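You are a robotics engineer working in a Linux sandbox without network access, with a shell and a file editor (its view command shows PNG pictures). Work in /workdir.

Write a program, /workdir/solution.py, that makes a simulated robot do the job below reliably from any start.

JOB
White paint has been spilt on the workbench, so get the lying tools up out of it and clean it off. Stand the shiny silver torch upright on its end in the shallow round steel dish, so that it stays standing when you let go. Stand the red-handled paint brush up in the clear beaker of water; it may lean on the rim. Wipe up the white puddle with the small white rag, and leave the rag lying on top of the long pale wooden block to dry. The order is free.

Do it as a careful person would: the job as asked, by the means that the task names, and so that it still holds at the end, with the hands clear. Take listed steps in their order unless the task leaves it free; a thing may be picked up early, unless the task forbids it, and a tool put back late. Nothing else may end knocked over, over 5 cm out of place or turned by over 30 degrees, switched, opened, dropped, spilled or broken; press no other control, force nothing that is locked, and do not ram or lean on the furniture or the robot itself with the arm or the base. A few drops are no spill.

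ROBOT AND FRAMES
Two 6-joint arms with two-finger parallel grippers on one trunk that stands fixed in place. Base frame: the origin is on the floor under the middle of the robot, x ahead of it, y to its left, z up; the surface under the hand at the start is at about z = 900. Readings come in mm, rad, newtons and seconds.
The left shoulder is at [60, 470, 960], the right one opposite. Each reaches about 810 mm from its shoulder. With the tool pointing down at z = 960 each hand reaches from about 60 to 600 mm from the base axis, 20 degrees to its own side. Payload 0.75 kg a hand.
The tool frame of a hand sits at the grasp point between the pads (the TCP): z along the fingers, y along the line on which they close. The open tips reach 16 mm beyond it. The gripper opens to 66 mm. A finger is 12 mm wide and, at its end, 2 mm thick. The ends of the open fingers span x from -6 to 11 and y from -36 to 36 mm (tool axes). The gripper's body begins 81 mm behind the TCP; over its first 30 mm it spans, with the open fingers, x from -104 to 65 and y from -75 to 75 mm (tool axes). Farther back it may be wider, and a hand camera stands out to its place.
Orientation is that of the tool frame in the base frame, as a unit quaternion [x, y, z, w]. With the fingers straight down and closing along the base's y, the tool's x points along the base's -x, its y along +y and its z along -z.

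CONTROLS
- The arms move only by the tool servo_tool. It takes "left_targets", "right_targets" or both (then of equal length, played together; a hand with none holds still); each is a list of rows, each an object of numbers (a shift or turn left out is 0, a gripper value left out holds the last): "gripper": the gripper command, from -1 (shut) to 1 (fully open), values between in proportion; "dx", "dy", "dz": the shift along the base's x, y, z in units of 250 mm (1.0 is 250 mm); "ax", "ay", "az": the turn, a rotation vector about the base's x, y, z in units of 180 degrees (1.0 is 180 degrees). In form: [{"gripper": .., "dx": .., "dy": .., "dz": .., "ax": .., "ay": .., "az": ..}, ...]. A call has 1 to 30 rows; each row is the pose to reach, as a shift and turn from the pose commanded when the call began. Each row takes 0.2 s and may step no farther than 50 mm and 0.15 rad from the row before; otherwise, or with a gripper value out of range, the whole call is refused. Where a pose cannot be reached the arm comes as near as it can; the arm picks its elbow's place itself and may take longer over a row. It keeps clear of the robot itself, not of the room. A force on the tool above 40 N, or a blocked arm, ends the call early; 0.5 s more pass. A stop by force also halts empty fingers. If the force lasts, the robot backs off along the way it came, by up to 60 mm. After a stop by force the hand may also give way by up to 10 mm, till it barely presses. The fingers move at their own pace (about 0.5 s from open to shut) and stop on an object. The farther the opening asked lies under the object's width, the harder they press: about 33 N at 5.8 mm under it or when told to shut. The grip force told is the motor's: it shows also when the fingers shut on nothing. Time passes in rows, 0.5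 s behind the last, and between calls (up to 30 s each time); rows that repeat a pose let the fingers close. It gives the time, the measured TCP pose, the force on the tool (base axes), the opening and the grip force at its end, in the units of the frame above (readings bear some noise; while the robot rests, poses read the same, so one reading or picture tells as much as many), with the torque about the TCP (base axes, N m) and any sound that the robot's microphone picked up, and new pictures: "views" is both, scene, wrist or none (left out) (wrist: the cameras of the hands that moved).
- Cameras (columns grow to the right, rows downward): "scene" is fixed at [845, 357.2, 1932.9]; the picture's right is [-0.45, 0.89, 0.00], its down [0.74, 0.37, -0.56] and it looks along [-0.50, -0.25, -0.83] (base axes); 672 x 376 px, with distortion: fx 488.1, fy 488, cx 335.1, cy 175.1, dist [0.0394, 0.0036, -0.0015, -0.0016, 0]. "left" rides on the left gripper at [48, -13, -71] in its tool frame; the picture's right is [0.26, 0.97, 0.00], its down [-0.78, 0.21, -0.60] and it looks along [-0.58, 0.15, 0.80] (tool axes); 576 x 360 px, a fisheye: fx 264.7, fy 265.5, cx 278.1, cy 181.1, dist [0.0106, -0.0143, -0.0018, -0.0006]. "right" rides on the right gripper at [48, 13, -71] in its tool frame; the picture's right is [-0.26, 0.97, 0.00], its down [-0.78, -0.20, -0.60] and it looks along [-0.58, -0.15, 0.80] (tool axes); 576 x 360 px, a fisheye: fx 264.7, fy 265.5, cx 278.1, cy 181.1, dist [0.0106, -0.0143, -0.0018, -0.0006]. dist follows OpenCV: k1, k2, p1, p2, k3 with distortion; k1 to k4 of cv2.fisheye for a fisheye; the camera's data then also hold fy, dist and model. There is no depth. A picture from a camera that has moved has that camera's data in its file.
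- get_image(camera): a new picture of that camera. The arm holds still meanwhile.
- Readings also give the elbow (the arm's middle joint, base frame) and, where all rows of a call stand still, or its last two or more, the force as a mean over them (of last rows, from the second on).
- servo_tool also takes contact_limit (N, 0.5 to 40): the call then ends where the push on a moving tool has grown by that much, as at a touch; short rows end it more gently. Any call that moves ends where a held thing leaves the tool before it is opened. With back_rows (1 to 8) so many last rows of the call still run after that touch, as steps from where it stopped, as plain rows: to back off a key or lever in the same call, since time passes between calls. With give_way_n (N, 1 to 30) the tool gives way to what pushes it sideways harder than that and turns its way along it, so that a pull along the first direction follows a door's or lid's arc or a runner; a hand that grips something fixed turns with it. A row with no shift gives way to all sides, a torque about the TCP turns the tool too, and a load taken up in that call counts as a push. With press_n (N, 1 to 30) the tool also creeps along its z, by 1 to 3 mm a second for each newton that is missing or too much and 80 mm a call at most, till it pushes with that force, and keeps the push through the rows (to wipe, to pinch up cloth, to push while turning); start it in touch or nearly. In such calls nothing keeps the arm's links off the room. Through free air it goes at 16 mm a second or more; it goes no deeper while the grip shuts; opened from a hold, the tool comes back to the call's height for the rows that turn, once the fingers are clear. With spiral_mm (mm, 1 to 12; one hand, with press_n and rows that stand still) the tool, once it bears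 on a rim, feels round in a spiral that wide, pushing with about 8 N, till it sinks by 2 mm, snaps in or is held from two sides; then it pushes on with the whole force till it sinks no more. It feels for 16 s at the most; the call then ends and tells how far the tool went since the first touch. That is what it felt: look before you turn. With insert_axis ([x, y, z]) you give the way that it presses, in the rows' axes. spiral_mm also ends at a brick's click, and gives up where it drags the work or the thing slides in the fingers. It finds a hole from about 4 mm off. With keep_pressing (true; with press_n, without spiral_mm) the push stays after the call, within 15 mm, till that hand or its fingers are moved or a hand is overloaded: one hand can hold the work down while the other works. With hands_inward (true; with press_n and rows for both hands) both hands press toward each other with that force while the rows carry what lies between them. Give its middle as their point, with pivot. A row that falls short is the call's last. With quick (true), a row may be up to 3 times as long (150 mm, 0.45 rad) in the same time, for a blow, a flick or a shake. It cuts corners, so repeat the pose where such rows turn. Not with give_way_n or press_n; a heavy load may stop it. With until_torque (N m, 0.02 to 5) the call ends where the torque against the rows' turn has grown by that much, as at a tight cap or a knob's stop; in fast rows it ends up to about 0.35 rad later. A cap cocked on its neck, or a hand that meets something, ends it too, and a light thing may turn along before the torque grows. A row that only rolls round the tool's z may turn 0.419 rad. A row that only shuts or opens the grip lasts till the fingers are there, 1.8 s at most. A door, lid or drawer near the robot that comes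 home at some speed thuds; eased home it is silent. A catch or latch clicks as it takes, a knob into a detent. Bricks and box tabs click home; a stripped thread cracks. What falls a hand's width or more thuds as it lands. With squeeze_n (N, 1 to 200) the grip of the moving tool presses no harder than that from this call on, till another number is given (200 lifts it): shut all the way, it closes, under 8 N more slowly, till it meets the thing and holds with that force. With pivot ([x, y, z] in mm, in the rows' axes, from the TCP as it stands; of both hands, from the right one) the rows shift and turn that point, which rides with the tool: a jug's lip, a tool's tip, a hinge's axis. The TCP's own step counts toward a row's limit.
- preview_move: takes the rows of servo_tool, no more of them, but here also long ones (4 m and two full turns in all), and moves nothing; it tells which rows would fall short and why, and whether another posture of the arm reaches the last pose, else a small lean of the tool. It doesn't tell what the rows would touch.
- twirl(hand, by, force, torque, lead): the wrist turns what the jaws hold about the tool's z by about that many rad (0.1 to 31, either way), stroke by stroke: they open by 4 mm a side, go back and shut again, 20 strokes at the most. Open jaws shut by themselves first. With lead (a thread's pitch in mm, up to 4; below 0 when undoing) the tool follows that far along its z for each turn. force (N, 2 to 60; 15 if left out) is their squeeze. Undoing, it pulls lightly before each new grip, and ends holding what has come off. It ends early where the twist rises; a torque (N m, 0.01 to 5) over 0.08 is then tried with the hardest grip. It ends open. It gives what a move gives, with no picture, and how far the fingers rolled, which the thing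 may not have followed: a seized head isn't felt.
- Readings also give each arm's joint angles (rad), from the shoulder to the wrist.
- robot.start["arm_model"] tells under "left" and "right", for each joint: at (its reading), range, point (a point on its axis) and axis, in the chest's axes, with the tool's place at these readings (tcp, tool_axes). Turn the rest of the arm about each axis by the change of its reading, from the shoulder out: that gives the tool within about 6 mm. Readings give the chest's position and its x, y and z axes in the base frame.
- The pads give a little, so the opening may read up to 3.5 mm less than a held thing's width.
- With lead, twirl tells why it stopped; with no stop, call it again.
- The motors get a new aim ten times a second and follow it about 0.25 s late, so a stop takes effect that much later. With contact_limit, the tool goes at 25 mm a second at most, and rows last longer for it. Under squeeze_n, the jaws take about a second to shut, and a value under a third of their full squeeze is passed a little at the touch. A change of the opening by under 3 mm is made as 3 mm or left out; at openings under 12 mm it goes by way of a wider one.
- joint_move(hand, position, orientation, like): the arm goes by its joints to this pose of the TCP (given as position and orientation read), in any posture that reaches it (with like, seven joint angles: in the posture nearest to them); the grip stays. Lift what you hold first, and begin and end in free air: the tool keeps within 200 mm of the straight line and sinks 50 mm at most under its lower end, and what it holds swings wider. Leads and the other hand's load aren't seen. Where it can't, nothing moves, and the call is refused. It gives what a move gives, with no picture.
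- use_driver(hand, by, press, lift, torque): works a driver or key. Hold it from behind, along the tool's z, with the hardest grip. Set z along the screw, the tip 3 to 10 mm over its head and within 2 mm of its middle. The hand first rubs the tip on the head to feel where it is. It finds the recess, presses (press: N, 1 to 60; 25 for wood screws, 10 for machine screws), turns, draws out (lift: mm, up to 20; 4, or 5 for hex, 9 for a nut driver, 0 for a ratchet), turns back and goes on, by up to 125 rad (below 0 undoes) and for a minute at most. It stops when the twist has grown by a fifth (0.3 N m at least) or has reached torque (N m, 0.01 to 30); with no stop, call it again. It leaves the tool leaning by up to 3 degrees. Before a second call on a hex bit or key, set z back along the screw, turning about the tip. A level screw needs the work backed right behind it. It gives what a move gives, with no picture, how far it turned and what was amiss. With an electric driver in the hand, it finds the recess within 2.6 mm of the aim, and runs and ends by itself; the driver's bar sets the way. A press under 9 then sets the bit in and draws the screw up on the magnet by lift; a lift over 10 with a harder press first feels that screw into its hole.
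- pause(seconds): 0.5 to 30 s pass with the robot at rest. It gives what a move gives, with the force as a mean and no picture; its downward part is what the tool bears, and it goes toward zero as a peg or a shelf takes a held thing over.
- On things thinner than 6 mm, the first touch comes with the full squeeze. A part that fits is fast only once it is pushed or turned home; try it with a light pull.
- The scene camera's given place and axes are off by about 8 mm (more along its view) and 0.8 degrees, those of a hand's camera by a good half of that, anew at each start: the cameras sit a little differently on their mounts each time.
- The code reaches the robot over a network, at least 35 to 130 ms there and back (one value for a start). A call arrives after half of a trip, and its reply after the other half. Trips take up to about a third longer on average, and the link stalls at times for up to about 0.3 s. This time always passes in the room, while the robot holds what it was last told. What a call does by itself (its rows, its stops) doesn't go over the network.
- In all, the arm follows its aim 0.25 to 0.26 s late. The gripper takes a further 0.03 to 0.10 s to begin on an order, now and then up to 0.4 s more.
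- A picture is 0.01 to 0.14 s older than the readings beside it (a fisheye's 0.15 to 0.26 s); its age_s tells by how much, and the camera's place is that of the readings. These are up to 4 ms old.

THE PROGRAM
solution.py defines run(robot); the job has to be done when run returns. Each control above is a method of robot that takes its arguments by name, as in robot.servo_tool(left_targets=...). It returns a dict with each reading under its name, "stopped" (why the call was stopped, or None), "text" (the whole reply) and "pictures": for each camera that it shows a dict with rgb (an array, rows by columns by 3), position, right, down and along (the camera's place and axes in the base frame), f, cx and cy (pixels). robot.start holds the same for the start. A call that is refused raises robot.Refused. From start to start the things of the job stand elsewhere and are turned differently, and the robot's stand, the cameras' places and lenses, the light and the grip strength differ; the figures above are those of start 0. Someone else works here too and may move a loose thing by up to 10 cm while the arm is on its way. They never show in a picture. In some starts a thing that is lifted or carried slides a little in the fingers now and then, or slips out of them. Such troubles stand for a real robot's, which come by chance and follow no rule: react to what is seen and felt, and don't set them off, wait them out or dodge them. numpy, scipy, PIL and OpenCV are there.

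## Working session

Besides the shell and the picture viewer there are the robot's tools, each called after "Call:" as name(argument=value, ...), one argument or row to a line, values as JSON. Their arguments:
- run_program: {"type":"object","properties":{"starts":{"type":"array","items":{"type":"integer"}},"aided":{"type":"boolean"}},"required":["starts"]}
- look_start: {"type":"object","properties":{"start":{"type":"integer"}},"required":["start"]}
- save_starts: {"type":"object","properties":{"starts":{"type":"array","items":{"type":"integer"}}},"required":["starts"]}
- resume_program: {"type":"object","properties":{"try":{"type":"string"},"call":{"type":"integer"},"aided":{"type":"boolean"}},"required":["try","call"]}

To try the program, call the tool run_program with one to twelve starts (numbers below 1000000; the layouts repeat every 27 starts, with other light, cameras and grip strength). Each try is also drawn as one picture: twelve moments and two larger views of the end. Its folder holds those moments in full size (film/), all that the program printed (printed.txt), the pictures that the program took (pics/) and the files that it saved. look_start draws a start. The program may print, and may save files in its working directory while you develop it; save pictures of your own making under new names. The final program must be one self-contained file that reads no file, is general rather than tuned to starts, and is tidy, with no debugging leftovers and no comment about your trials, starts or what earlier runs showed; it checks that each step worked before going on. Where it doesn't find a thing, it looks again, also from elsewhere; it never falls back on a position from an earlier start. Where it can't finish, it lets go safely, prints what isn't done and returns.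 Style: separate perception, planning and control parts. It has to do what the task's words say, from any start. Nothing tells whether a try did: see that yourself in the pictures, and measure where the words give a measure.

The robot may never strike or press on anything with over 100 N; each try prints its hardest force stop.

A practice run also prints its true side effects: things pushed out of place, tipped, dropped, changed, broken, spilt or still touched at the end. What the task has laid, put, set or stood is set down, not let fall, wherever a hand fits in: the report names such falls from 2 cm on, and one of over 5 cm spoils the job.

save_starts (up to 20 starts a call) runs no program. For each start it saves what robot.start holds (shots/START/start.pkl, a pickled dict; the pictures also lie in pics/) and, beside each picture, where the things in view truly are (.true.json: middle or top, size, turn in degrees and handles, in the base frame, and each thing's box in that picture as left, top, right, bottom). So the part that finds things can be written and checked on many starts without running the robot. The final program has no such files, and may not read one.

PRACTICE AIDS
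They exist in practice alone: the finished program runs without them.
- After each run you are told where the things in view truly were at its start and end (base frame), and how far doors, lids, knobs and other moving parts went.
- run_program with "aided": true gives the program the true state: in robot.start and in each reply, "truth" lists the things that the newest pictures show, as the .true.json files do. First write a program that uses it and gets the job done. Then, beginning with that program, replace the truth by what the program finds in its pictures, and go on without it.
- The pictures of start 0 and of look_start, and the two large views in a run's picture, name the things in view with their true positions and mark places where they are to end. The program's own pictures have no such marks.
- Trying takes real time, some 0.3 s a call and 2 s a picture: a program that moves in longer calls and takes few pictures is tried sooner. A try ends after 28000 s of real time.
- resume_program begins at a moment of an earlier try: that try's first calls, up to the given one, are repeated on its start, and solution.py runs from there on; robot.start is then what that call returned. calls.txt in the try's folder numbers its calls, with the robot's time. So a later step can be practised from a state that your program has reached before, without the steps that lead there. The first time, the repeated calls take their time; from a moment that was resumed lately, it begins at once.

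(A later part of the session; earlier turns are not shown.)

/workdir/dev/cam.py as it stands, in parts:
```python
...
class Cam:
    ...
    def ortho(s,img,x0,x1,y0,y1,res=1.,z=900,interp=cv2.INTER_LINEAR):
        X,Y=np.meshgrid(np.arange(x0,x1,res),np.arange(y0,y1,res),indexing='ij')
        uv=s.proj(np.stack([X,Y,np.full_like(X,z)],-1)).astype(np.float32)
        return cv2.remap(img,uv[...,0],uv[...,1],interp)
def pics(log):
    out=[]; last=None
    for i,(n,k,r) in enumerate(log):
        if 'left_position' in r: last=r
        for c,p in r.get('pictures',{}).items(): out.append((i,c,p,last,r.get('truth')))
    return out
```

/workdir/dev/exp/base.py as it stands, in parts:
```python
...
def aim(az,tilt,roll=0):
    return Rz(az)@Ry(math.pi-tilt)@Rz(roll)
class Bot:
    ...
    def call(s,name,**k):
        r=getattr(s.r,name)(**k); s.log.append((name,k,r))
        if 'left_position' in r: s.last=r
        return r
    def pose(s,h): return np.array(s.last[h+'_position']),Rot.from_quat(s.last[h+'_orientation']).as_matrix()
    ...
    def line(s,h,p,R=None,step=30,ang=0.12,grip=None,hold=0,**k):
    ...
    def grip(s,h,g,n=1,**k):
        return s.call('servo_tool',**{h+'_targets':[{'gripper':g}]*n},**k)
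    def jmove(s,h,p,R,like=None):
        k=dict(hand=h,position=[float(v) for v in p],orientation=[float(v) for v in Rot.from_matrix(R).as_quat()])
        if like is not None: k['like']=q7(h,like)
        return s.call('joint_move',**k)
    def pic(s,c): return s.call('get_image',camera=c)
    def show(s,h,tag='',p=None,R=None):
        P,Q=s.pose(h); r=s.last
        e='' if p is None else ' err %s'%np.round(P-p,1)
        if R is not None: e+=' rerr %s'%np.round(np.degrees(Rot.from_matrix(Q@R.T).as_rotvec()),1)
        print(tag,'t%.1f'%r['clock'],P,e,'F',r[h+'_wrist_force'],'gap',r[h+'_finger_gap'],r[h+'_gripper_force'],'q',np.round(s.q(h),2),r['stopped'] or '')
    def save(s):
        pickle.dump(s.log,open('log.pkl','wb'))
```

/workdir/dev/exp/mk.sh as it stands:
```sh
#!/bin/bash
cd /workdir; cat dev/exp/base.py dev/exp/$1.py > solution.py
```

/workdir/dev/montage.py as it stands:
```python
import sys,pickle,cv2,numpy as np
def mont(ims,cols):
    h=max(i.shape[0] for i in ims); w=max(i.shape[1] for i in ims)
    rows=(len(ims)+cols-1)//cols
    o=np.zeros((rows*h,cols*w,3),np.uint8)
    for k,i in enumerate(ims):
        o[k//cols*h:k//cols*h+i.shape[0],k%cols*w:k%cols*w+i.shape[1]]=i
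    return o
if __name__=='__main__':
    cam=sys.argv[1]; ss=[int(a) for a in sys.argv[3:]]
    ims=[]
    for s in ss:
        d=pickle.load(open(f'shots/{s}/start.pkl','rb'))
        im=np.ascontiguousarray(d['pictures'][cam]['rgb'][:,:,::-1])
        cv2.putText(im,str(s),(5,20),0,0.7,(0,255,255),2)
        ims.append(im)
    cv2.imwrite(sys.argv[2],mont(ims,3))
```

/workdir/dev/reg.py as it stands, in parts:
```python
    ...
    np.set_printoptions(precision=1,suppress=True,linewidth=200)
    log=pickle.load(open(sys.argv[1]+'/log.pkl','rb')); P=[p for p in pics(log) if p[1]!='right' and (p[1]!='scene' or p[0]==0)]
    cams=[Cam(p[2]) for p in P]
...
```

Call:
resume_program(
  try="006_start2",
  call=10,
  aided=true,
)

```text
start 2: the program ran to its end; ended at 176 s after 57 calls; force stops 3, the hardest at 40 N; side effects: rag is still touched; picture: runs/007_start2/film.png
truly, at the start (base frame, mm): torch middle [314.0, 272.0, 922.0], turned 82.0 degrees; steel parts dish middle [495.0, 85.0, 921.0], turned 176.0 degrees; paint brush middle [362.0, -384.0, 908.0], turned 130.0 degrees; water beaker middle [456.0, -91.0, 960.0], turned 92.0 degrees; white rag middle [495.0, 241.0, 903.0], its own corners [[442.0, 257.0, 903.0], [514.0, 193.0, 903.0], [547.0, 223.0, 903.0], [475.0, 287.0, 903.0]], 100% lying open; maple offcut middle [302.0, 467.0, 910.0], turned -59.0 degrees; sanding block middle [528.0, -539.0, 910.0], turned -42.0 degrees; inner neck holder bar middle [159.0, -807.0, 1020.0], turned to -0.0 degrees (shut 0.0, open 110.0); guitar neck middle [104.0, -771.0, 992.0], turned -21.0 degrees; black meter plug middle [597.0, -670.0, 967.0], turned -86.0 degrees; spare knob middle [622.0, -514.0, 912.0], turned -90.0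 degrees; red meter plug middle [606.0, -688.0, 967.0], turned -86.0 degrees; high E guitar string middle [224.0, -824.0, 944.0]; B guitar string middle [200.0, -821.0, 941.0]; G guitar string middle [182.0, -815.0, 933.0]; D guitar string middle [177.0, -820.0, 930.0]
truly, at the end (base frame, mm): torch middle [314.0, 272.0, 922.0], turned 82.0 degrees; steel parts dish middle [495.0, 85.0, 921.0], turned 176.0 degrees; paint brush middle [362.0, -384.0, 908.0], turned 130.0 degrees; water beaker middle [456.0, -91.0, 960.0], turned 92.0 degrees; white rag middle [282.0, 16.0, 1009.0], its own corners [[255.0, 51.0, 996.0], [285.0, -15.0, 994.0], [308.0, -12.0, 997.0], [272.0, 50.0, 994.0]], 45% lying open; maple offcut middle [302.0, 467.0, 910.0], turned -59.0 degrees; pliers middle [572.0, -120.0, 908.0], turned -98.0 degrees; sanding block middle [528.0, -539.0, 910.0], turned -42.0 degrees; cross screwdriver middle [680.0, -120.0, 915.0], turned -84.0 degrees; cleaner start key middle [713.0, 105.0, 940.0], slid to -0.0 (shut 0.0, open 2.0)
truly, parts that move: inner neck holder bar turns from 0 (shut) to 110 (open) degrees: -0 at the start, -0 to -0 on the way, -0 at the end; cleaner start key slides from 0 (shut) to 2 (open) mm: -0 at the start, -0 to -0 on the way, -0 at the end; buffing wheel turns from 0 (shut) to 360 (open) degrees: 0 at the start, 0 to 0 on the way, 0 at the end; cleaner lid turns from 0 (shut) to 105 (open) degrees: -0 at the start, -0 to -0 on the way, -0 at the end
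touch t26.7 [317.5 -59.  918.8]  F [3.1, -5.6, 6.7] gap 5.6 4.8 q [-1.12  0.75  0.9  -0.    1.28  0.  ] 
touch t45.0 [317.8 -57.4 918.4]  F [3.6, -5.2, 6.8] gap 5.6 4.8 q [-1.12  0.74  0.92 -0.    1.27  0.  ] 
circ t92.9 [318.4 -61.7 916.2]  F [-15.0, 23.8, 7.7] gap 5.6 5.6 q [-1.12  0.76  0.89 -0.    1.28  0.01] 
circ t120.3 [317.8 -61.5 916.3]  F [-14.2, 22.9, 7.8] gap 5.6 5.4 q [-1.12  0.75  0.9  -0.    1.26  0.02] 
circ t146.0 [296.2 -61.  917.2]  F [-1.4, 2.6, 0.0] gap 5.6 5.1 q [-1.16  0.71  0.99  0.02  1.23 -0.04] stopped in row 25 (left hand): the force on the tool passed its limit at 40 N (the readings are from after the stop); the commanded pose is now the measured one
circ t172.3 [306.7 -54.6 916.2]  F [12.6, -28.0, 6.7] gap 5.6 4.6 q [-1.13  0.7   1.    0.01  1.23 -0.01] stopped in row 25 (left hand): the force on the tool passed its limit at 40 N (the readings are from after the stop); the commanded pose is now the measured one
```

```bash
cd /workdir; d=$(ls -d runs/* | tail -1); cat > dev/crops.py <<'E'
import sys,glob,cv2
sys.path.insert(0,'/workdir/dev')
from montage import mont
d=sys.argv[1]; pat=sys.argv[2]; x0,y0,x1,y1=map(int,sys.argv[3].split(',')); sc=float(sys.argv[4]); cols=int(sys.argv[5])
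sl=eval('slice(%s)'%sys.argv[6]) if len(sys.argv)>6 else slice(None)
fs=sorted(glob.glob(f'{d}/pics/*{pat}.png'))[sl]; ims=[]
for f in fs:
    im=cv2.resize(cv2.imread(f)[y0:y1,x0:x1],None,fx=sc,fy=sc,interpolation=cv2.INTER_CUBIC); cv2.putText(im,f.split('/')[-1][:-4],(4,16),0,0.5,(0,255,255),1); ims.append(im)
cv2.imwrite('/workdir/view/m0.png',mont(ims,cols)); print(len(fs))
E
python3 dev/crops.py $d right 230,170,400,340 2 4
```

```text
6
```

View /workdir/view/m0.png

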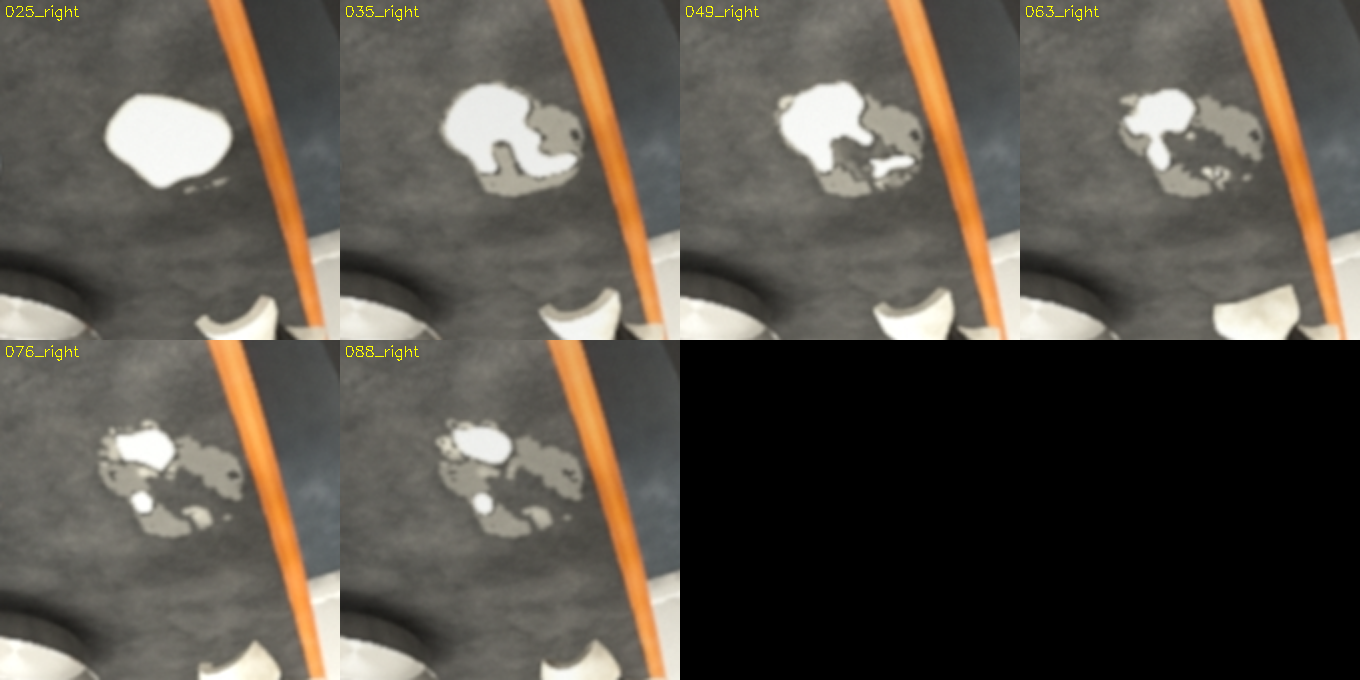

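Call:
save_starts(
  starts=[56,83],
)

```text
shots/56: start.pkl, pics/000_scene.true.json, pics/000_right.true.json, pics/000_left.true.json
shots/83: start.pkl, pics/000_scene.true.json, pics/000_right.true.json, pics/000_left.true.json
```

```bash
cd /workdir
python3 - <<'E'
import pickle
for s in (2,29,56,83):
    d=pickle.load(open(f'shots/{s}/start.pkl','rb')); print(s,d['pictures']['scene']['f'])
E
```

```text
2 482.5
29 339.0
56 439.6
83 362.7
```

```bash
cd /workdir; cat > dev/exp/e5.py <<'E'
def T(b,name):
    for n,k,r in b.log[::-1]:
        for t in r.get('truth') or []:
            if t['name']==name: return t
def go(b,h,p,R,**k):
    b.line(h,p,R,hold=1,**k); b.line(h,p,R)
def run(robot):
    b=Bot(robot); var={482:'A',339:'B',440:'C',363:'D'}[round(robot.start['pictures']['scene']['f']-0.01)]
    try:
        h='left'; rag=T(b,'white rag'); c=np.array(rag['centre'])
        b.jmove('right',(270,-230,1040),aim(1.45,-0.1))
        az=-0.726; u=np.array([math.cos(az),math.sin(az),0])
        c=c+u*{'A':36,'B':0,'C':-36}[var]
        R=aim(az,0.15 if var!='C' else 0.5)
        c=c-R[:,2]*16*[1,1,0]
        go(b,h,c+[0,0,150],R); go(b,h,c+[0,0,45],R)
        b.line(h,c+[0,0,9],R,step=5); b.show(h,'touch')
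        b.grip(h,-1,1); b.show(h,'shut')
        b.line(h,c+[0,0,150],R); b.call('pause',seconds=0.5); b.pic(h); print(T(b,'white rag')['own_corners'])
        P=np.array([312,-48,916.]); az=-1.12; R=aim(az,0.4 if var!='C' else 0.25)
        u=np.array([math.cos(az),math.sin(az),0]); v=np.array([-u[1],u[0],0])
        def look():
            b.line(h,b.pose(h)[0]+[0,0,30],R); b.line(h,P+[0,0,100]-u*80,R); b.call('pause',seconds=0.5); b.pic('right')
        go(b,h,P+[0,0,130]-u*60,R)
        if var in 'AC':
            sg=1 if var=='A' else -1
            for k in range(4):
                for off in (0,-25,25):
                    S=P+v*off
                    go(b,h,S+[0,0,30]-u*30*sg,R)
                    b.line(h,S-u*30*sg+[0,0,0],R,step=8)
                    p=S+u*70*sg
                    b.line(h,p,R,step=3.4)
                    if off==0: b.show(h,'wiped'); b.call('pause',seconds=0.5); b.pic('right')
                    b.line(h,p+[0,0,40],R)
                look()
        else:
            go(b,h,P+[0,0,30],R); b.line(h,P+[0,0,0],R,step=8); b.grip(h,0.5); look()
            b.call('pause',seconds=15); b.pic('right'); print(T(b,'white rag'))
            c=np.array(T(b,'white rag')['centre']); c[2]=916; c=c-u*6
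            b.grip(h,-0.3); go(b,h,c+[0,0,30],R); b.line(h,c+[0,0,0],R,step=5); b.show(h,'press'); b.pic('right')
            for d in (v*25,-v*25,u*30,-u*60):
                b.line(h,c+d,R,step=4); b.show(h,'slide'); b.call('pause',seconds=0.5); b.pic('right'); print(T(b,'white rag')['centre'])
            look()
    finally: b.save()
E
dev/exp/mk.sh e5
```

```text
(no output)
```

Call:
run_program(
  starts=[2,29,56],
  aided=true,
)

```text
start 2: the program ran to its end; ended at 177 s after 98 calls; force stops 0; side effects: rag is still touched; picture: runs/009_start2/film.png
truly, at the start (base frame, mm): torch middle [314.0, 272.0, 922.0], turned 82.0 degrees; steel parts dish middle [495.0, 85.0, 921.0], turned 176.0 degrees; paint brush middle [362.0, -384.0, 908.0], turned 130.0 degrees; water beaker middle [456.0, -91.0, 960.0], turned 92.0 degrees; white rag middle [495.0, 241.0, 903.0], its own corners [[442.0, 257.0, 903.0], [514.0, 193.0, 903.0], [547.0, 223.0, 903.0], [475.0, 287.0, 903.0]], 100% lying open; maple offcut middle [302.0, 467.0, 910.0], turned -59.0 degrees; sanding block middle [528.0, -539.0, 910.0], turned -42.0 degrees; inner neck holder bar middle [159.0, -807.0, 1020.0], turned to -0.0 degrees (shut 0.0, open 110.0); guitar neck middle [104.0, -771.0, 992.0], turned -21.0 degrees; black meter plug middle [597.0, -670.0, 967.0], turned -86.0 degrees; spare knob middle [622.0, -514.0, 912.0], turned -90.0 degrees; red meter plug middle [606.0, -688.0, 967.0], turned -86.0 degrees; high E guitar string middle [224.0, -824.0, 944.0]; B guitar string middle [200.0, -821.0, 941.0]; G guitar string middle [182.0, -815.0, 933.0]; D guitar string middle [177.0, -820.0, 930.0]
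truly, at the end (base frame, mm): torch middle [314.0, 272.0, 922.0], turned 82.0 degrees; steel parts dish middle [495.0, 85.0, 921.0], turned 176.0 degrees; paint brush middle [362.0, -384.0, 908.0], turned 130.0 degrees; water beaker middle [456.0, -91.0, 960.0], turned 92.0 degrees; white rag middle [279.0, 36.0, 981.0], its own corners [[260.0, 47.0, 941.0], [284.0, 10.0, 1000.0], [292.0, 7.0, 998.0], [301.0, 50.0, 954.0]], 32% lying open; maple offcut middle [302.0, 467.0, 910.0], turned -59.0 degrees; pliers middle [572.0, -120.0, 908.0], turned -98.0 degrees; sanding block middle [528.0, -539.0, 910.0], turned -42.0 degrees; cross screwdriver middle [680.0, -120.0, 915.0], turned -84.0 degrees; cleaner start key middle [713.0, 105.0, 940.0], slid to -0.0 (shut 0.0, open 2.0)
truly, parts that move: inner neck holder bar turns from 0 (shut) to 110 (open) degrees: -0 at the start, -0 to -0 on the way, -0 at the end; cleaner start key slides from 0 (shut) to 2 (open) mm: -0 at the start, -0 to -0 on the way, -0 at the end; cleaner lid turns from 0 (shut) to 105 (open) degrees: -0 at the start, -0 to -0 on the way, -0 at the end; buffing wheel turns from 0 (shut) to 360 (open) degrees: 0 at the start, 0 to 0 on the way, 0 at the end; kitchen scale tare button slides from 0 (shut) to 2 (open) mm: -0 at the start, -0 to -0 on the way, -0 at the end
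touch t9.6 [519.8 218.4 920.6]  F [16.0, -8.5, 6.8] gap 66.1 0.0 q [-0.49  0.52  1.3  -0.04  1.16  0.26] 
shut t15.2 [519.7 218.7 920.7]  F [3.0, -2.2, 0.8] gap 7.7 12.4 q [-0.49  0.52  1.3  -0.04  1.16  0.26] 
[[478.0, 253.0, 1002.0], [525.0, 213.0, 1048.0], [533.0, 213.0, 1042.0], [515.0, 275.0, 1014.0]]
wiped t31.7 [ 341.5 -109.8  917.5]  F [-15.3, 30.7, 2.3] gap 6.6 9.1 q [-1.12  0.86  0.74  0.    1.14 -0.  ] 
wiped t70.1 [ 341.1 -109.2  917.7]  F [-14.4, 29.5, 0.4] gap 6.6 9.0 q [-1.12  0.86  0.74 -0.    1.14  0.  ] 
wiped t108.4 [ 341.3 -109.3  917.8]  F [-14.7, 30.7, 2.7] gap 6.6 9.4 q [-1.12  0.86  0.74 -0.    1.14  0.01] 
wiped t147.9 [ 341.4 -110.4  917.6]  F [-14.2, 30.7, 4.0] gap 6.6 9.1 q [-1.12  0.87  0.73 -0.    1.14  0.  ]

start 29: the program ran to its end; ended at 67 s after 43 calls; force stops 0; side effects: rag was laid on the spill, not wiped over it; picture: runs/009_start29/film.png
truly, at the start (base frame, mm): torch middle [314.0, 272.0, 922.0], turned 82.0 degrees; steel parts dish middle [495.0, 85.0, 921.0], turned 176.0 degrees; paint brush middle [362.0, -384.0, 908.0], turned 130.0 degrees; water beaker middle [456.0, -91.0, 960.0], turned 92.0 degrees; white rag middle [495.0, 241.0, 903.0], its own corners [[442.0, 257.0, 903.0], [514.0, 193.0, 903.0], [547.0, 223.0, 903.0], [475.0, 287.0, 903.0]], 100% lying open; maple offcut middle [302.0, 467.0, 910.0], turned -59.0 degrees; sanding block middle [528.0, -539.0, 910.0], turned -42.0 degrees; inner neck holder bar middle [159.0, -807.0, 1020.0], turned to -0.0 degrees (shut 0.0, open 110.0); guitar neck middle [104.0, -771.0, 992.0], turned -21.0 degrees; black meter plug middle [597.0, -670.0, 967.0], turned -86.0 degrees; spare knob middle [622.0, -514.0, 912.0], turned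 -90.0 degrees; red meter plug middle [606.0, -688.0, 967.0], turned -86.0 degrees; high E guitar string middle [224.0, -824.0, 944.0]; B guitar string middle [200.0, -821.0, 941.0]; G guitar string middle [182.0, -815.0, 933.0]; D guitar string middle [177.0, -820.0, 930.0]
truly, at the end (base frame, mm): torch middle [314.0, 272.0, 922.0], turned 82.0 degrees; steel parts dish middle [495.0, 85.0, 921.0], turned 176.0 degrees; paint brush middle [362.0, -384.0, 908.0], turned 130.0 degrees; water beaker middle [456.0, -91.0, 960.0], turned 92.0 degrees; white rag middle [289.0, -3.0, 906.0], its own corners [[282.0, 38.0, 903.0], [278.0, -45.0, 903.0], [318.0, -30.0, 903.0], [310.0, 18.0, 913.0]], 77% lying open; maple offcut middle [302.0, 467.0, 910.0], turned -59.0 degrees; pliers middle [572.0, -120.0, 908.0], turned -98.0 degrees; sanding block middle [528.0, -539.0, 910.0], turned -42.0 degrees; cross screwdriver middle [680.0, -120.0, 915.0], turned -84.0 degrees; cleaner start key middle [713.0, 105.0, 940.0], slid to -0.0 (shut 0.0, open 2.0)
truly, parts that move: inner neck holder bar turns from 0 (shut) to 110 (open) degrees: -0 at the start, -0 to -0 on the way, -0 at the end; cleaner start key slides from 0 (shut) to 2 (open) mm: -0 at the start, -0 to -0 on the way, -0 at the end; buffing wheel turns from 0 (shut) to 360 (open) degrees: 0 at the start, 0 to 0 on the way, 0 at the end; cleaner lid turns from 0 (shut) to 105 (open) degrees: -0 at the start, -0 to -0 on the way, -0 at the end; buffer power key slides from 0 (shut) to 2 (open) mm: -0 at the start, -0 to -0 on the way, -0 at the end
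touch t9.7 [493.1 241.8 919.8]  F [8.5, -2.3, 19.1] gap 65.8 0.0 q [-0.47  0.41  1.48 -0.04  1.1   0.28] 
shut t11.7 [486.2 231.6 918.1]  F [-3.6, -3.9, 15.0] gap 4.2 32.8 q [-0.49  0.41  1.48 -0.06  1.1   0.28] 
[[457.0, 272.0, 1012.0], [512.0, 210.0, 1002.0], [540.0, 227.0, 1002.0], [476.0, 287.0, 1009.0]]
{'name': 'white rag', 'centre': [312.0, -57.0, 908.0], 'corners': [[352.0, -88.0, 903.0], [311.0, -13.0, 903.0], [276.0, -19.0, 903.0], [313.0, -105.0, 903.0]], 'top_z': 918.0, 'own_corners': [[276.0, -19.0, 903.0], [313.0, -105.0, 903.0], [352.0, -88.0, 903.0], [311.0, -13.0, 903.0]], 'lies_open': 0.87}
press t47.4 [310.8 -55.4 922.2]  F [1.9, -4.4, 6.8] gap 23.1 0.1 q [-1.13  0.57  1.25  0.01  0.91 -0.01] 
slide t50.0 [315.6 -53.5 920.7]  F [-1.7, -16.3, 11.6] gap 24.0 3.2 q [-1.11  0.57  1.27 -0.04  0.89  0.04] 
[312.0, -57.0, 906.0]
slide t53.3 [313.4 -53.5 920.3]  F [-3.3, 7.1, -2.2] gap 22.9 0.0 q [-1.13  0.56  1.27  0.02  0.88 -0.02] stopped in row 7 (left hand): the held thing left the tool; the commanded pose is now the measured one
[312.0, -57.0, 906.0]
slide t56.5 [322.1 -76.6 921.3]  F [-12.0, 23.5, -2.4] gap 22.9 0.1 q [-1.13  0.66  1.09  0.01  0.98 -0.01] 
[320.0, -71.0, 904.0]
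slide t62.8 [287.1  -4.7 920.4]  F [9.6, -20.4, 6.8] gap 22.9 0.0 q [-1.13  0.38  1.58  0.    0.76 -0.01] 
[291.0, -8.0, 904.0]

start 56: the program ran to its end; ended at 174 s after 98 calls; force stops 0; side effects: rag is still touched; picture: runs/009_start56/film.png
truly, at the start (base frame, mm): torch middle [314.0, 272.0, 922.0], turned 82.0 degrees; steel parts dish middle [495.0, 85.0, 921.0], turned 176.0 degrees; paint brush middle [362.0, -384.0, 908.0], turned 130.0 degrees; water beaker middle [456.0, -91.0, 960.0], turned 92.0 degrees; white rag middle [495.0, 241.0, 903.0], its own corners [[442.0, 257.0, 903.0], [514.0, 193.0, 903.0], [547.0, 223.0, 903.0], [475.0, 287.0, 903.0]], 100% lying open; maple offcut middle [302.0, 467.0, 910.0], turned -59.0 degrees; sanding block middle [528.0, -539.0, 910.0], turned -42.0 degrees; inner neck holder bar middle [159.0, -807.0, 1020.0], turned to -0.0 degrees (shut 0.0, open 110.0); guitar neck middle [104.0, -771.0, 992.0], turned -21.0 degrees; black meter plug middle [597.0, -670.0, 967.0], turned -86.0 degrees; red meter plug middle [606.0, -688.0, 967.0], turned -86.0 degrees; high E guitar string middle [224.0, -824.0, 944.0]; B guitar string middle [200.0, -821.0, 941.0]; G guitar string middle [182.0, -815.0, 933.0]; small screwdriver middle [634.0, -624.0, 906.0], turned 4.0 degrees; D guitar string middle [177.0, -820.0, 930.0]
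truly, at the end (base frame, mm): torch middle [314.0, 272.0, 922.0], turned 82.0 degrees; steel parts dish middle [495.0, 85.0, 921.0], turned 176.0 degrees; paint brush middle [362.0, -384.0, 908.0], turned 130.0 degrees; water beaker middle [456.0, -91.0, 960.0], turned 92.0 degrees; white rag middle [296.0, 3.0, 989.0], its own corners [[279.0, 31.0, 1004.0], [287.0, -23.0, 954.0], [318.0, 2.0, 948.0], [282.0, 32.0, 1005.0]], 31% lying open; maple offcut middle [302.0, 467.0, 910.0], turned -59.0 degrees; pliers middle [572.0, -120.0, 908.0], turned -98.0 degrees; sanding block middle [528.0, -539.0, 910.0], turned -42.0 degrees; cross screwdriver middle [680.0, -120.0, 915.0], turned -84.0 degrees
truly, parts that move: inner neck holder bar turns from 0 (shut) to 110 (open) degrees: -0 at the start, -0 to -0 on the way, -0 at the end; buffing wheel turns from 0 (shut) to 360 (open) degrees: 0 at the start, 0 to 0 on the way, 0 at the end; cleaner lid turns from 0 (shut) to 105 (open) degrees: -0 at the start, -0 to -0 on the way, -0 at the end; buffer power key slides from 0 (shut) to 2 (open) mm: -0 at the start, -0 to -0 on the way, -0 at the end; kitchen scale tare button slides from 0 (shut) to 2 (open) mm: -0 at the start, -0 to -0 on the way, -0 at the end
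touch t9.2 [465.1 268.5 923.1]  F [-0.4, 3.9, 19.8] gap 66.0 0.1 q [-0.39  0.14  1.96 -0.3   0.58  0.56] 
shut t10.8 [461.5 261.6 922. ]  F [-3.6, -1.0, 15.3] gap 4.3 25.6 q [-0.41  0.14  1.97 -0.31  0.57  0.55] 
[[461.0, 279.0, 1011.0], [502.0, 226.0, 974.0], [530.0, 260.0, 973.0], [463.0, 282.0, 1012.0]]
wiped t27.6 [282.8  12.3 916.7]  F [9.1, -20.4, 5.0] gap 4.0 24.8 q [-1.12  0.41  1.5   0.    0.97 -0.  ] 
wiped t66.8 [285.7  10.1 916.9]  F [10.2, -23.8, 8.3] gap 4.0 24.8 q [-1.11  0.42  1.5  -0.    0.96  0.01] 
wiped t107.2 [283.3  13.3 916.7]  F [10.9, -21.0, 5.5] gap 4.0 25.2 q [-1.12  0.41  1.5  -0.    0.97  0.  ] 
wiped t146.1 [282.6  10.2 916.8]  F [9.9, -22.8, 6.7] gap 4.0 25.3 q [-1.12  0.42  1.49 -0.    0.97  0.  ]
```

```bash
cd /workdir; i=0; for d in $(ls -d runs/* | tail -3); do python3 dev/crops.py $d right 200,150,400,350 1.1 9 1,None; cp view/m0.png view/t$i.png; i=$((i+1)); done; python3 -c "
import cv2,numpy as np
cv2.imwrite('view/m0.png',np.vstack([cv2.imread(f'view/t{i}.png') for i in range(3)]))"
```

```text
8
8
8
```

View /workdir/view/m0.png

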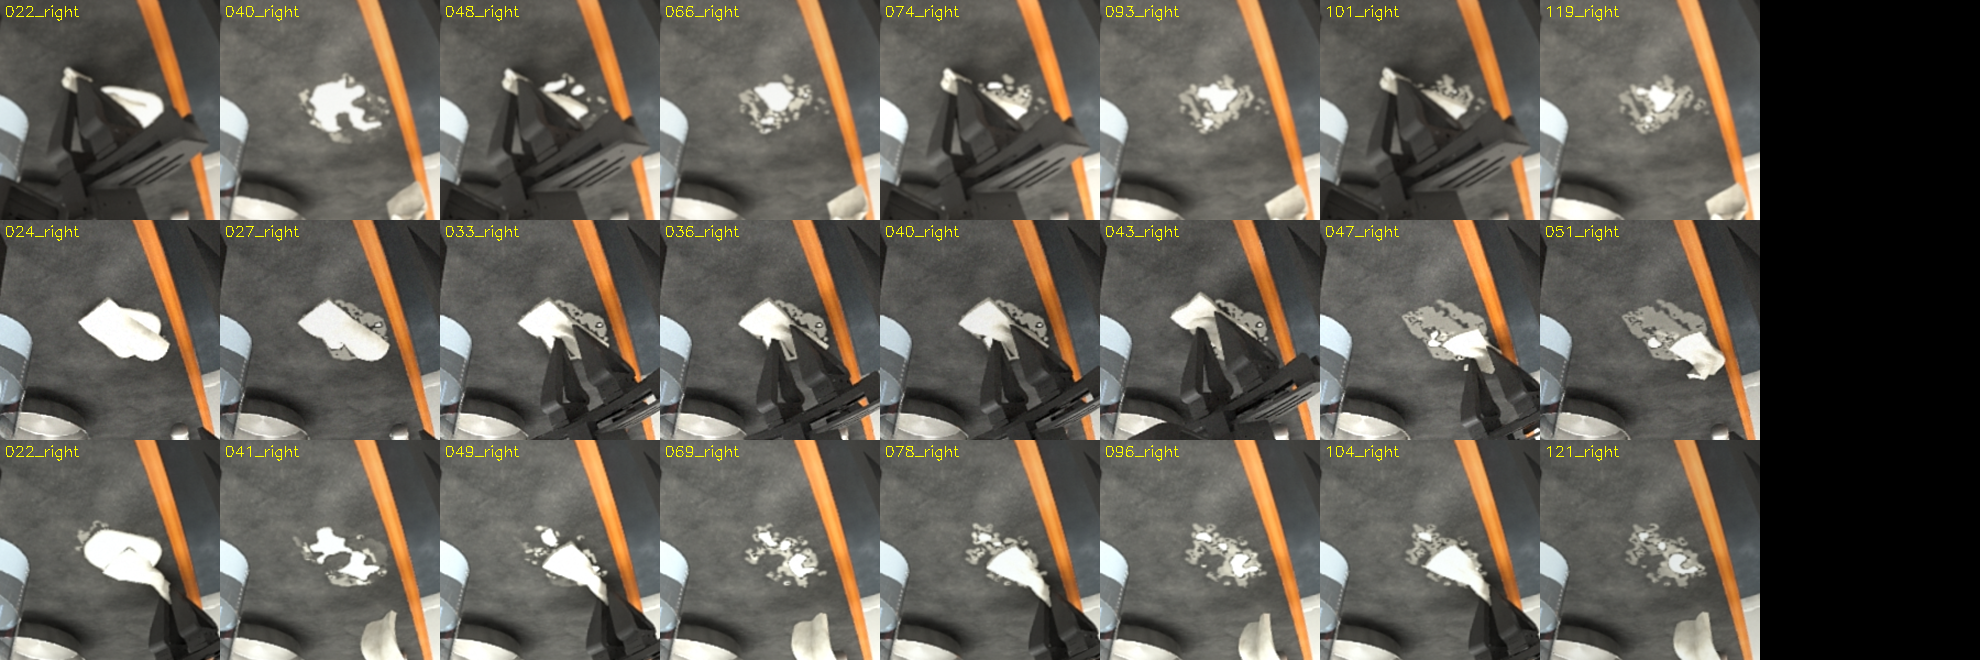

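```bash
cd /workdir
cat > dev/exp/e6.py <<'E'
def go(b,h,p,R,**k):
    b.line(h,p,R,hold=1,**k); b.line(h,p,R)
def run(robot):
    b=Bot(robot); var={482:'A',339:'B',440:'C',363:'D'}[round(robot.start['pictures']['scene']['f']-0.01)]
    try:
        h='left'; c=np.array([495,241,903.])
        b.jmove('right',(270,-230,1040),aim(1.45,-0.1))
        az=-0.726; u=np.array([math.cos(az),math.sin(az),0])
        R=aim(az,0.3)
        c=c-R[:,2]*16*[1,1,0]
        go(b,h,c+[0,0,150],R); go(b,h,c+[0,0,45],R)
        b.line(h,c+[0,0,11],R,step=5); b.show(h,'touch')
        b.grip(h,-1,1); b.show(h,'shut')
        b.line(h,c+[0,0,150],R); b.call('pause',seconds=0.5); b.pic(h)
        P=np.array([312,-48,916.]); az=-1.12; R=aim(az,0.3)
        u=np.array([math.cos(az),math.sin(az),0]); v=np.array([-u[1],u[0],0])
        def look():
            b.line(h,b.pose(h)[0]+[0,0,30],R); b.line(h,P+[0,0,100]-u*80,R); b.call('pause',seconds=0.5); b.pic('right')
        go(b,h,P+[0,0,130]-u*60,R); b.pic('right')
        for k in range(6):
            S=P+u*(0,20,-20)[k%3]
            go(b,h,S+[0,0,30]+v*45,R)
            b.line(h,S+v*45+[0,0,-3],R,step=8); b.show(h,'down')
            for sg in (-1,1,-1,1):
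                d=v*90*sg; n=28 if var=='B' else 9
                rows=[dict(dx=float(d[0]*i/n/250),dy=float(d[1]*i/n/250)) for i in range(1,n+1)]
                b.call('servo_tool',left_targets=rows,press_n=4)
            b.show(h,'wiped')
            look()
    finally: b.save()
E
dev/exp/mk.sh e6; cat > dev/puddle.py <<'E'
import sys; sys.path.insert(0,'/workdir/dev')
from cam import *; from montage import mont
ims=[]
for d in sys.argv[1:]:
    log=pickle.load(open(d+'/log.pkl','rb')); row=[]
    for i,c,p,last,tr in pics(log):
        if c!='right' or i==0: continue
        C=Cam(p); o=C.ortho(C.rgb,235.,400,-135,30,0.65,interp=cv2.INTER_CUBIC)[:,:,::-1].copy()
        cv2.putText(o,'t%d'%last['clock'],(3,14),0,0.5,(0,255,255)); row.append(o)
    ims.append(mont(row,7))
cv2.imwrite('/workdir/view/m0.png',np.vstack(ims))
E
```

```text
(no output)
```

Call:
run_program(
  starts=[29,56],
)

```text
start 29: the program ran to its end; ended at 215 s after 79 calls; force stops 0; side effects: rag is still touched; picture: runs/010_start29/film.png
truly, at the start (base frame, mm): torch middle [314.0, 272.0, 922.0], turned 82.0 degrees; steel parts dish middle [495.0, 85.0, 921.0], turned 176.0 degrees; paint brush middle [362.0, -384.0, 908.0], turned 130.0 degrees; water beaker middle [456.0, -91.0, 960.0], turned 92.0 degrees; white rag middle [495.0, 241.0, 903.0], its own corners [[442.0, 257.0, 903.0], [514.0, 193.0, 903.0], [547.0, 223.0, 903.0], [475.0, 287.0, 903.0]], 100% lying open; maple offcut middle [302.0, 467.0, 910.0], turned -59.0 degrees; sanding block middle [528.0, -539.0, 910.0], turned -42.0 degrees; inner neck holder bar middle [159.0, -807.0, 1020.0], turned to -0.0 degrees (shut 0.0, open 110.0); guitar neck middle [104.0, -771.0, 992.0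], turned -21.0 degrees; black meter plug middle [597.0, -670.0, 967.0], turned -86.0 degrees; spare knob middle [622.0, -514.0, 912.0], turned -90.0 degrees; red meter plug middle [606.0, -688.0, 967.0], turned -86.0 degrees; high E guitar string middle [224.0, -824.0, 944.0]; B guitar string middle [200.0, -821.0, 941.0]; G guitar string middle [182.0, -815.0, 933.0]; D guitar string middle [177.0, -820.0, 930.0]
truly, at the end (base frame, mm): torch middle [314.0, 272.0, 922.0], turned 82.0 degrees; steel parts dish middle [495.0, 85.0, 921.0], turned 176.0 degrees; paint brush middle [362.0, -384.0, 908.0], turned 130.0 degrees; water beaker middle [456.0, -91.0, 960.0], turned 92.0 degrees; white rag middle [285.0, 19.0, 991.0], its own corners [[256.0, 44.0, 983.0], [280.0, -13.0, 975.0], [304.0, 1.0, 972.0], [285.0, 58.0, 989.0]], 48% lying open; maple offcut middle [302.0, 467.0, 910.0], turned -59.0 degrees; pliers middle [572.0, -120.0, 908.0], turned -98.0 degrees; sanding block middle [528.0, -539.0, 910.0], turned -42.0 degrees; cross screwdriver middle [680.0, -120.0, 915.0], turned -84.0 degrees; cleaner start key middle [713.0, 105.0, 940.0], slid to -0.0 (shut 0.0, open 2.0)
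truly, parts that move: inner neck holder bar turns from 0 (shut) to 110 (open) degrees: -0 at the start, -0 to -0 on the way, -0 at the end; cleaner start key slides from 0 (shut) to 2 (open) mm: -0 at the start, -0 to -0 on the way, -0 at the end; buffing wheel turns from 0 (shut) to 360 (open) degrees: 0 at the start, 0 to 0 on the way, 0 at the end; cleaner lid turns from 0 (shut) to 105 (open) degrees: -0 at the start, -0 to -0 on the way, -0 at the end; buffer power key slides from 0 (shut) to 2 (open) mm: -0 at the start, -0 to -0 on the way, -0 at the end; kitchen scale tare button slides from 0 (shut) to 2 (open) mm: -0 at the start, -0 to -0 on the way, -0 at the end
touch t9.7 [491.5 243.8 921.6]  F [4.2, -0.1, 19.1] gap 66.0 0.0 q [-0.45  0.32  1.64 -0.1   0.89  0.34] 
shut t15.3 [485.8 234.6 920.1]  F [-6.9, -1.5, 13.1] gap 6.8 11.0 q [-0.47  0.32  1.64 -0.12  0.88  0.33] 
down t26.2 [354.9 -29.1 919.4]  F [3.5, -4.4, 7.2] gap 6.6 9.7 q [-1.03  0.63  1.14 -0.03  1.06  0.11] 
wiped t50.9 [337.1 -41.  918.1]  F [-15.4, 11.3, 6.1] gap 6.8 11.2 q [-1.06  0.62  1.16 -0.04  1.04  0.09] 
down t58.5 [363.4 -48.3 919.2]  F [4.3, -6.0, 6.5] gap 6.6 10.3 q [-1.03  0.72  0.98 -0.03  1.14  0.09] 
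wiped t83.3 [345.  -60.7 918. ]  F [-17.4, 12.0, 6.8] gap 6.8 11.6 q [-1.06  0.72  0.99 -0.04  1.12  0.08] 
down t90.8 [346.4 -13.  919.4]  F [1.4, -5.0, 7.3] gap 6.6 10.1 q [-1.03  0.56  1.26 -0.03  1.02  0.11] 
wiped t115.5 [329.7 -25.  918.2]  F [-14.7, 6.4, 7.4] gap 6.8 11.1 q [-1.06  0.56  1.27 -0.05  0.99  0.1 ] 
down t122.6 [355.  -31.8 919.8]  F [2.5, -4.6, 6.4] gap 6.6 9.8 q [-1.03  0.64  1.13 -0.03  1.07  0.1 ] 
wiped t147.4 [339.9 -43.2 918.2]  F [-15.0, 11.0, 7.2] gap 6.8 11.4 q [-1.06  0.64  1.12 -0.05  1.06  0.09] 
down t154.9 [363.  -48.5 918.9]  F [2.6, -5.2, 6.5] gap 6.6 10.5 q [-1.03  0.72  0.98 -0.03  1.13  0.09] 
wiped t179.7 [348.3 -58.8 918. ]  F [-17.8, 18.1, 5.5] gap 6.8 10.5 q [-1.06  0.72  0.99 -0.04  1.12  0.09] 
down t187.2 [345.4 -12.2 919.2]  F [2.7, -4.3, 7.3] gap 6.6 10.6 q [-1.02  0.56  1.27 -0.04  1.01  0.11] 
wiped t212.0 [330.9 -22.9 918.1]  F [-16.9, 12.4, 5.4] gap 6.8 11.7 q [-1.05  0.56  1.27 -0.05  1.    0.1 ]

start 56: the program ran to its end; ended at 123 s after 79 calls; force stops 0; side effects: rag is still touched; picture: runs/010_start56/film.png
truly, at the start (base frame, mm): torch middle [314.0, 272.0, 922.0], turned 82.0 degrees; steel parts dish middle [495.0, 85.0, 921.0], turned 176.0 degrees; paint brush middle [362.0, -384.0, 908.0], turned 130.0 degrees; water beaker middle [456.0, -91.0, 960.0], turned 92.0 degrees; white rag middle [495.0, 241.0, 903.0], its own corners [[442.0, 257.0, 903.0], [514.0, 193.0, 903.0], [547.0, 223.0, 903.0], [475.0, 287.0, 903.0]], 100% lying open; maple offcut middle [302.0, 467.0, 910.0], turned -59.0 degrees; sanding block middle [528.0, -539.0, 910.0], turned -42.0 degrees; inner neck holder bar middle [159.0, -807.0, 1020.0], turned to -0.0 degrees (shut 0.0, open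 110.0); guitar neck middle [104.0, -771.0, 992.0], turned -21.0 degrees; black meter plug middle [597.0, -670.0, 967.0], turned -86.0 degrees; red meter plug middle [606.0, -688.0, 967.0], turned -86.0 degrees; high E guitar string middle [224.0, -824.0, 944.0]; B guitar string middle [200.0, -821.0, 941.0]; G guitar string middle [182.0, -815.0, 933.0]; small screwdriver middle [634.0, -624.0, 906.0], turned 4.0 degrees; D guitar string middle [177.0, -820.0, 930.0]
truly, at the end (base frame, mm): torch middle [314.0, 272.0, 922.0], turned 82.0 degrees; steel parts dish middle [495.0, 85.0, 921.0], turned 176.0 degrees; paint brush middle [362.0, -384.0, 908.0], turned 130.0 degrees; water beaker middle [456.0, -91.0, 960.0], turned 92.0 degrees; white rag middle [281.0, 17.0, 991.0], its own corners [[249.0, 47.0, 984.0], [270.0, -18.0, 982.0], [307.0, -14.0, 978.0], [285.0, 55.0, 979.0]], 60% lying open; maple offcut middle [302.0, 467.0, 910.0], turned -59.0 degrees; pliers middle [572.0, -120.0, 908.0], turned -98.0 degrees; sanding block middle [528.0, -539.0, 910.0], turned -42.0 degrees; cross screwdriver middle [680.0, -120.0, 915.0], turned -84.0 degrees
truly, parts that move: inner neck holder bar turns from 0 (shut) to 110 (open) degrees: -0 at the start, -0 to -0 on the way, -0 at the end; buffing wheel turns from 0 (shut) to 360 (open) degrees: 0 at the start, 0 to 0 on the way, 0 at the end; cleaner lid turns from 0 (shut) to 105 (open) degrees: -0 at the start, -0 to -0 on the way, -0 at the end; buffer power key slides from 0 (shut) to 2 (open) mm: -0 at the start, -0 to -0 on the way, -0 at the end; kitchen scale tare button slides from 0 (shut) to 2 (open) mm: -0 at the start, -0 to -0 on the way, -0 at the end
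touch t9.4 [493.2 241.3 921.7]  F [4.5, -1.3, 14.3] gap 66.0 0.1 q [-0.45  0.33  1.62 -0.11  0.9   0.34] 
shut t14.9 [492.6 239.3 920.3]  F [-0.4, -1.2, 12.3] gap 7.1 8.6 q [-0.45  0.33  1.63 -0.12  0.88  0.34] 
down t25.5 [354.8 -28.9 921.1]  F [2.9, -4.2, 7.2] gap 6.8 7.0 q [-1.03  0.62  1.14 -0.03  1.06  0.11] 
wiped t35.0 [331.7 -44.9 918.1]  F [-15.3, 3.6, 5.8] gap 7.4 9.3 q [-1.07  0.63  1.15 -0.05  1.04  0.1 ] 
down t42.8 [363.8 -48.2 917.9]  F [7.8, -13.2, 13.9] gap 6.8 7.3 q [-1.03  0.72  0.97 -0.03  1.14  0.1 ] 
wiped t52.2 [342.7 -62.2 918.2]  F [-18.2, 11.0, 3.7] gap 7.4 8.5 q [-1.07  0.72  0.98 -0.04  1.12  0.09] 
down t59.7 [346.  -12.2 919.5]  F [2.3, -4.1, 6.4] gap 6.8 7.0 q [-1.03  0.55  1.27 -0.03  1.    0.11] 
wiped t69.1 [331.6 -21.9 918.2]  F [-14.0, 6.5, 4.4] gap 7.4 8.4 q [-1.05  0.56  1.27 -0.04  0.99  0.1 ] 
down t76.4 [356.1 -31.6 920.3]  F [2.6, -4.2, 5.8] gap 6.8 7.5 q [-1.03  0.64  1.12 -0.03  1.07  0.1 ] 
wiped t85.8 [340.7 -41.2 918.1]  F [-16.2, 15.0, 3.6] gap 7.1 8.0 q [-1.06  0.64  1.13 -0.04  1.06  0.09] 
down t93.2 [363.2 -46.9 921.5]  F [4.8, -6.1, 7.4] gap 6.8 7.5 q [-1.03  0.72  0.97 -0.03  1.15  0.1 ] 
wiped t102.7 [338.  -63.6 918.1]  F [-15.4, 5.1, 5.5] gap 7.4 9.5 q [-1.08  0.72  0.98 -0.05  1.13  0.08] 
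down t110.2 [346.7 -12.8 917.8]  F [-0.6, -0.8, 7.8] gap 6.8 7.8 q [-1.02  0.56  1.26 -0.03  1.02  0.11] 
wiped t119.7 [326.8 -25.5 918.3]  F [-15.7, 5.5, 4.2] gap 7.4 8.1 q [-1.06  0.56  1.26 -0.06  1.    0.1 ]
```

```bash
cd /workdir; python3 dev/puddle.py $(ls -d runs/* | tail -2)
```

```text
(no output)
```

View /workdir/view/m0.png

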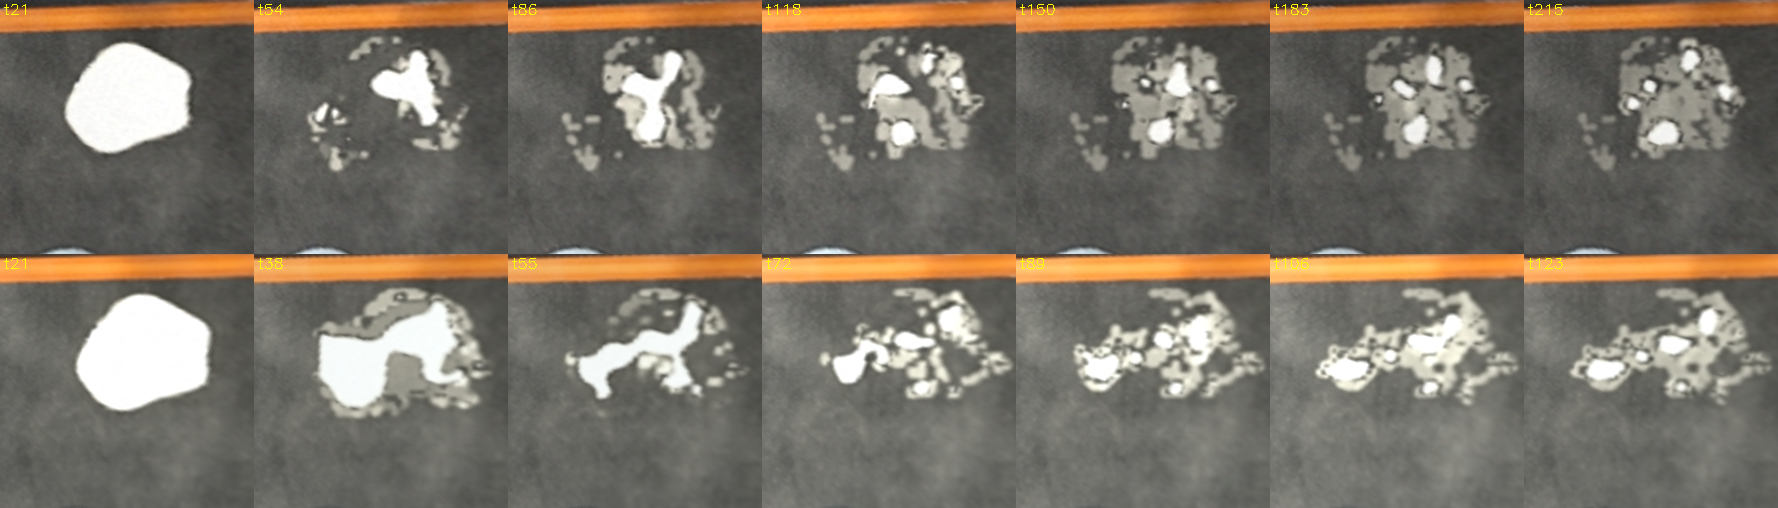

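```bash
cd /workdir
cat > dev/exp/e7.py <<'E'
def T(b,name):
    for n,k,r in b.log[::-1]:
        for t in r.get('truth') or []:
            if t['name']==name: return t
def go(b,h,p,R,**k):
    b.line(h,p,R,hold=1,**k); b.line(h,p,R)
def run(robot):
    b=Bot(robot); var={482:'A',339:'B',440:'C',363:'D'}[round(robot.start['pictures']['scene']['f']-0.01)]
    try:
        h='left'; c=np.array([495,241,903.])
        b.jmove('right',(270,-230,1040),aim(1.45,-0.1))
        def pick(c,az,g):
            R=aim(az,0.3); c=np.array([c[0],c[1],903.])-R[:,2]*16*[1,1,0]
            go(b,h,c+[0,0,100],R); go(b,h,c+[0,0,45],R)
            b.line(h,c+[0,0,13],R,step=5)
            b.grip(h,g,1); b.show(h,'shut')
            b.line(h,c+[0,0,130],R); b.call('pause',seconds=0.5); b.pic(h)
        pick(c,-0.726,-1 if var=='B' else -0.6)
        P=np.array([308,-48,916.]); az=-1.12; R=aim(az,0.3)
        u=np.array([math.cos(az),math.sin(az),0]); v=np.array([-u[1],u[0],0])
        def look():
            b.line(h,b.pose(h)[0]+[0,0,30],R); b.line(h,P+[0,0,100]-u*80,R); b.call('pause',seconds=0.5); b.pic('right')
        go(b,h,P+[0,0,130]-u*60,R)
        if var=='B':
            go(b,h,P+[0,0,30],R); b.line(h,P+[0,0,0],R,step=8); b.grip(h,0.5); b.line(h,P+[0,0,60],R); b.grip(h,1)
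            b.call('pause',seconds=30); b.call('pause',seconds=20); b.pic('right')
            t=T(b,'white rag'); k=np.array(t['own_corners']); d=k[1]+k[2]-k[0]-k[3]
            pick(t['centre'],math.atan2(d[1],d[0]),-1); look()
        for k in range(5 if var=='B' else 7):
            S=P+u*(0,20,-20)[k%3]
            go(b,h,S+[0,0,30]+v*50,R)
            b.line(h,S+v*50+[0,0,-4],R,step=8)
            for sg in (-1,1):
                b.line(h,S+v*50*sg+[0,0,-4],R,step=3.6)
            if k==0: b.show(h,'wiped')
            look()
    finally: b.save()
E
dev/exp/mk.sh e7
```

```text
(no output)
```

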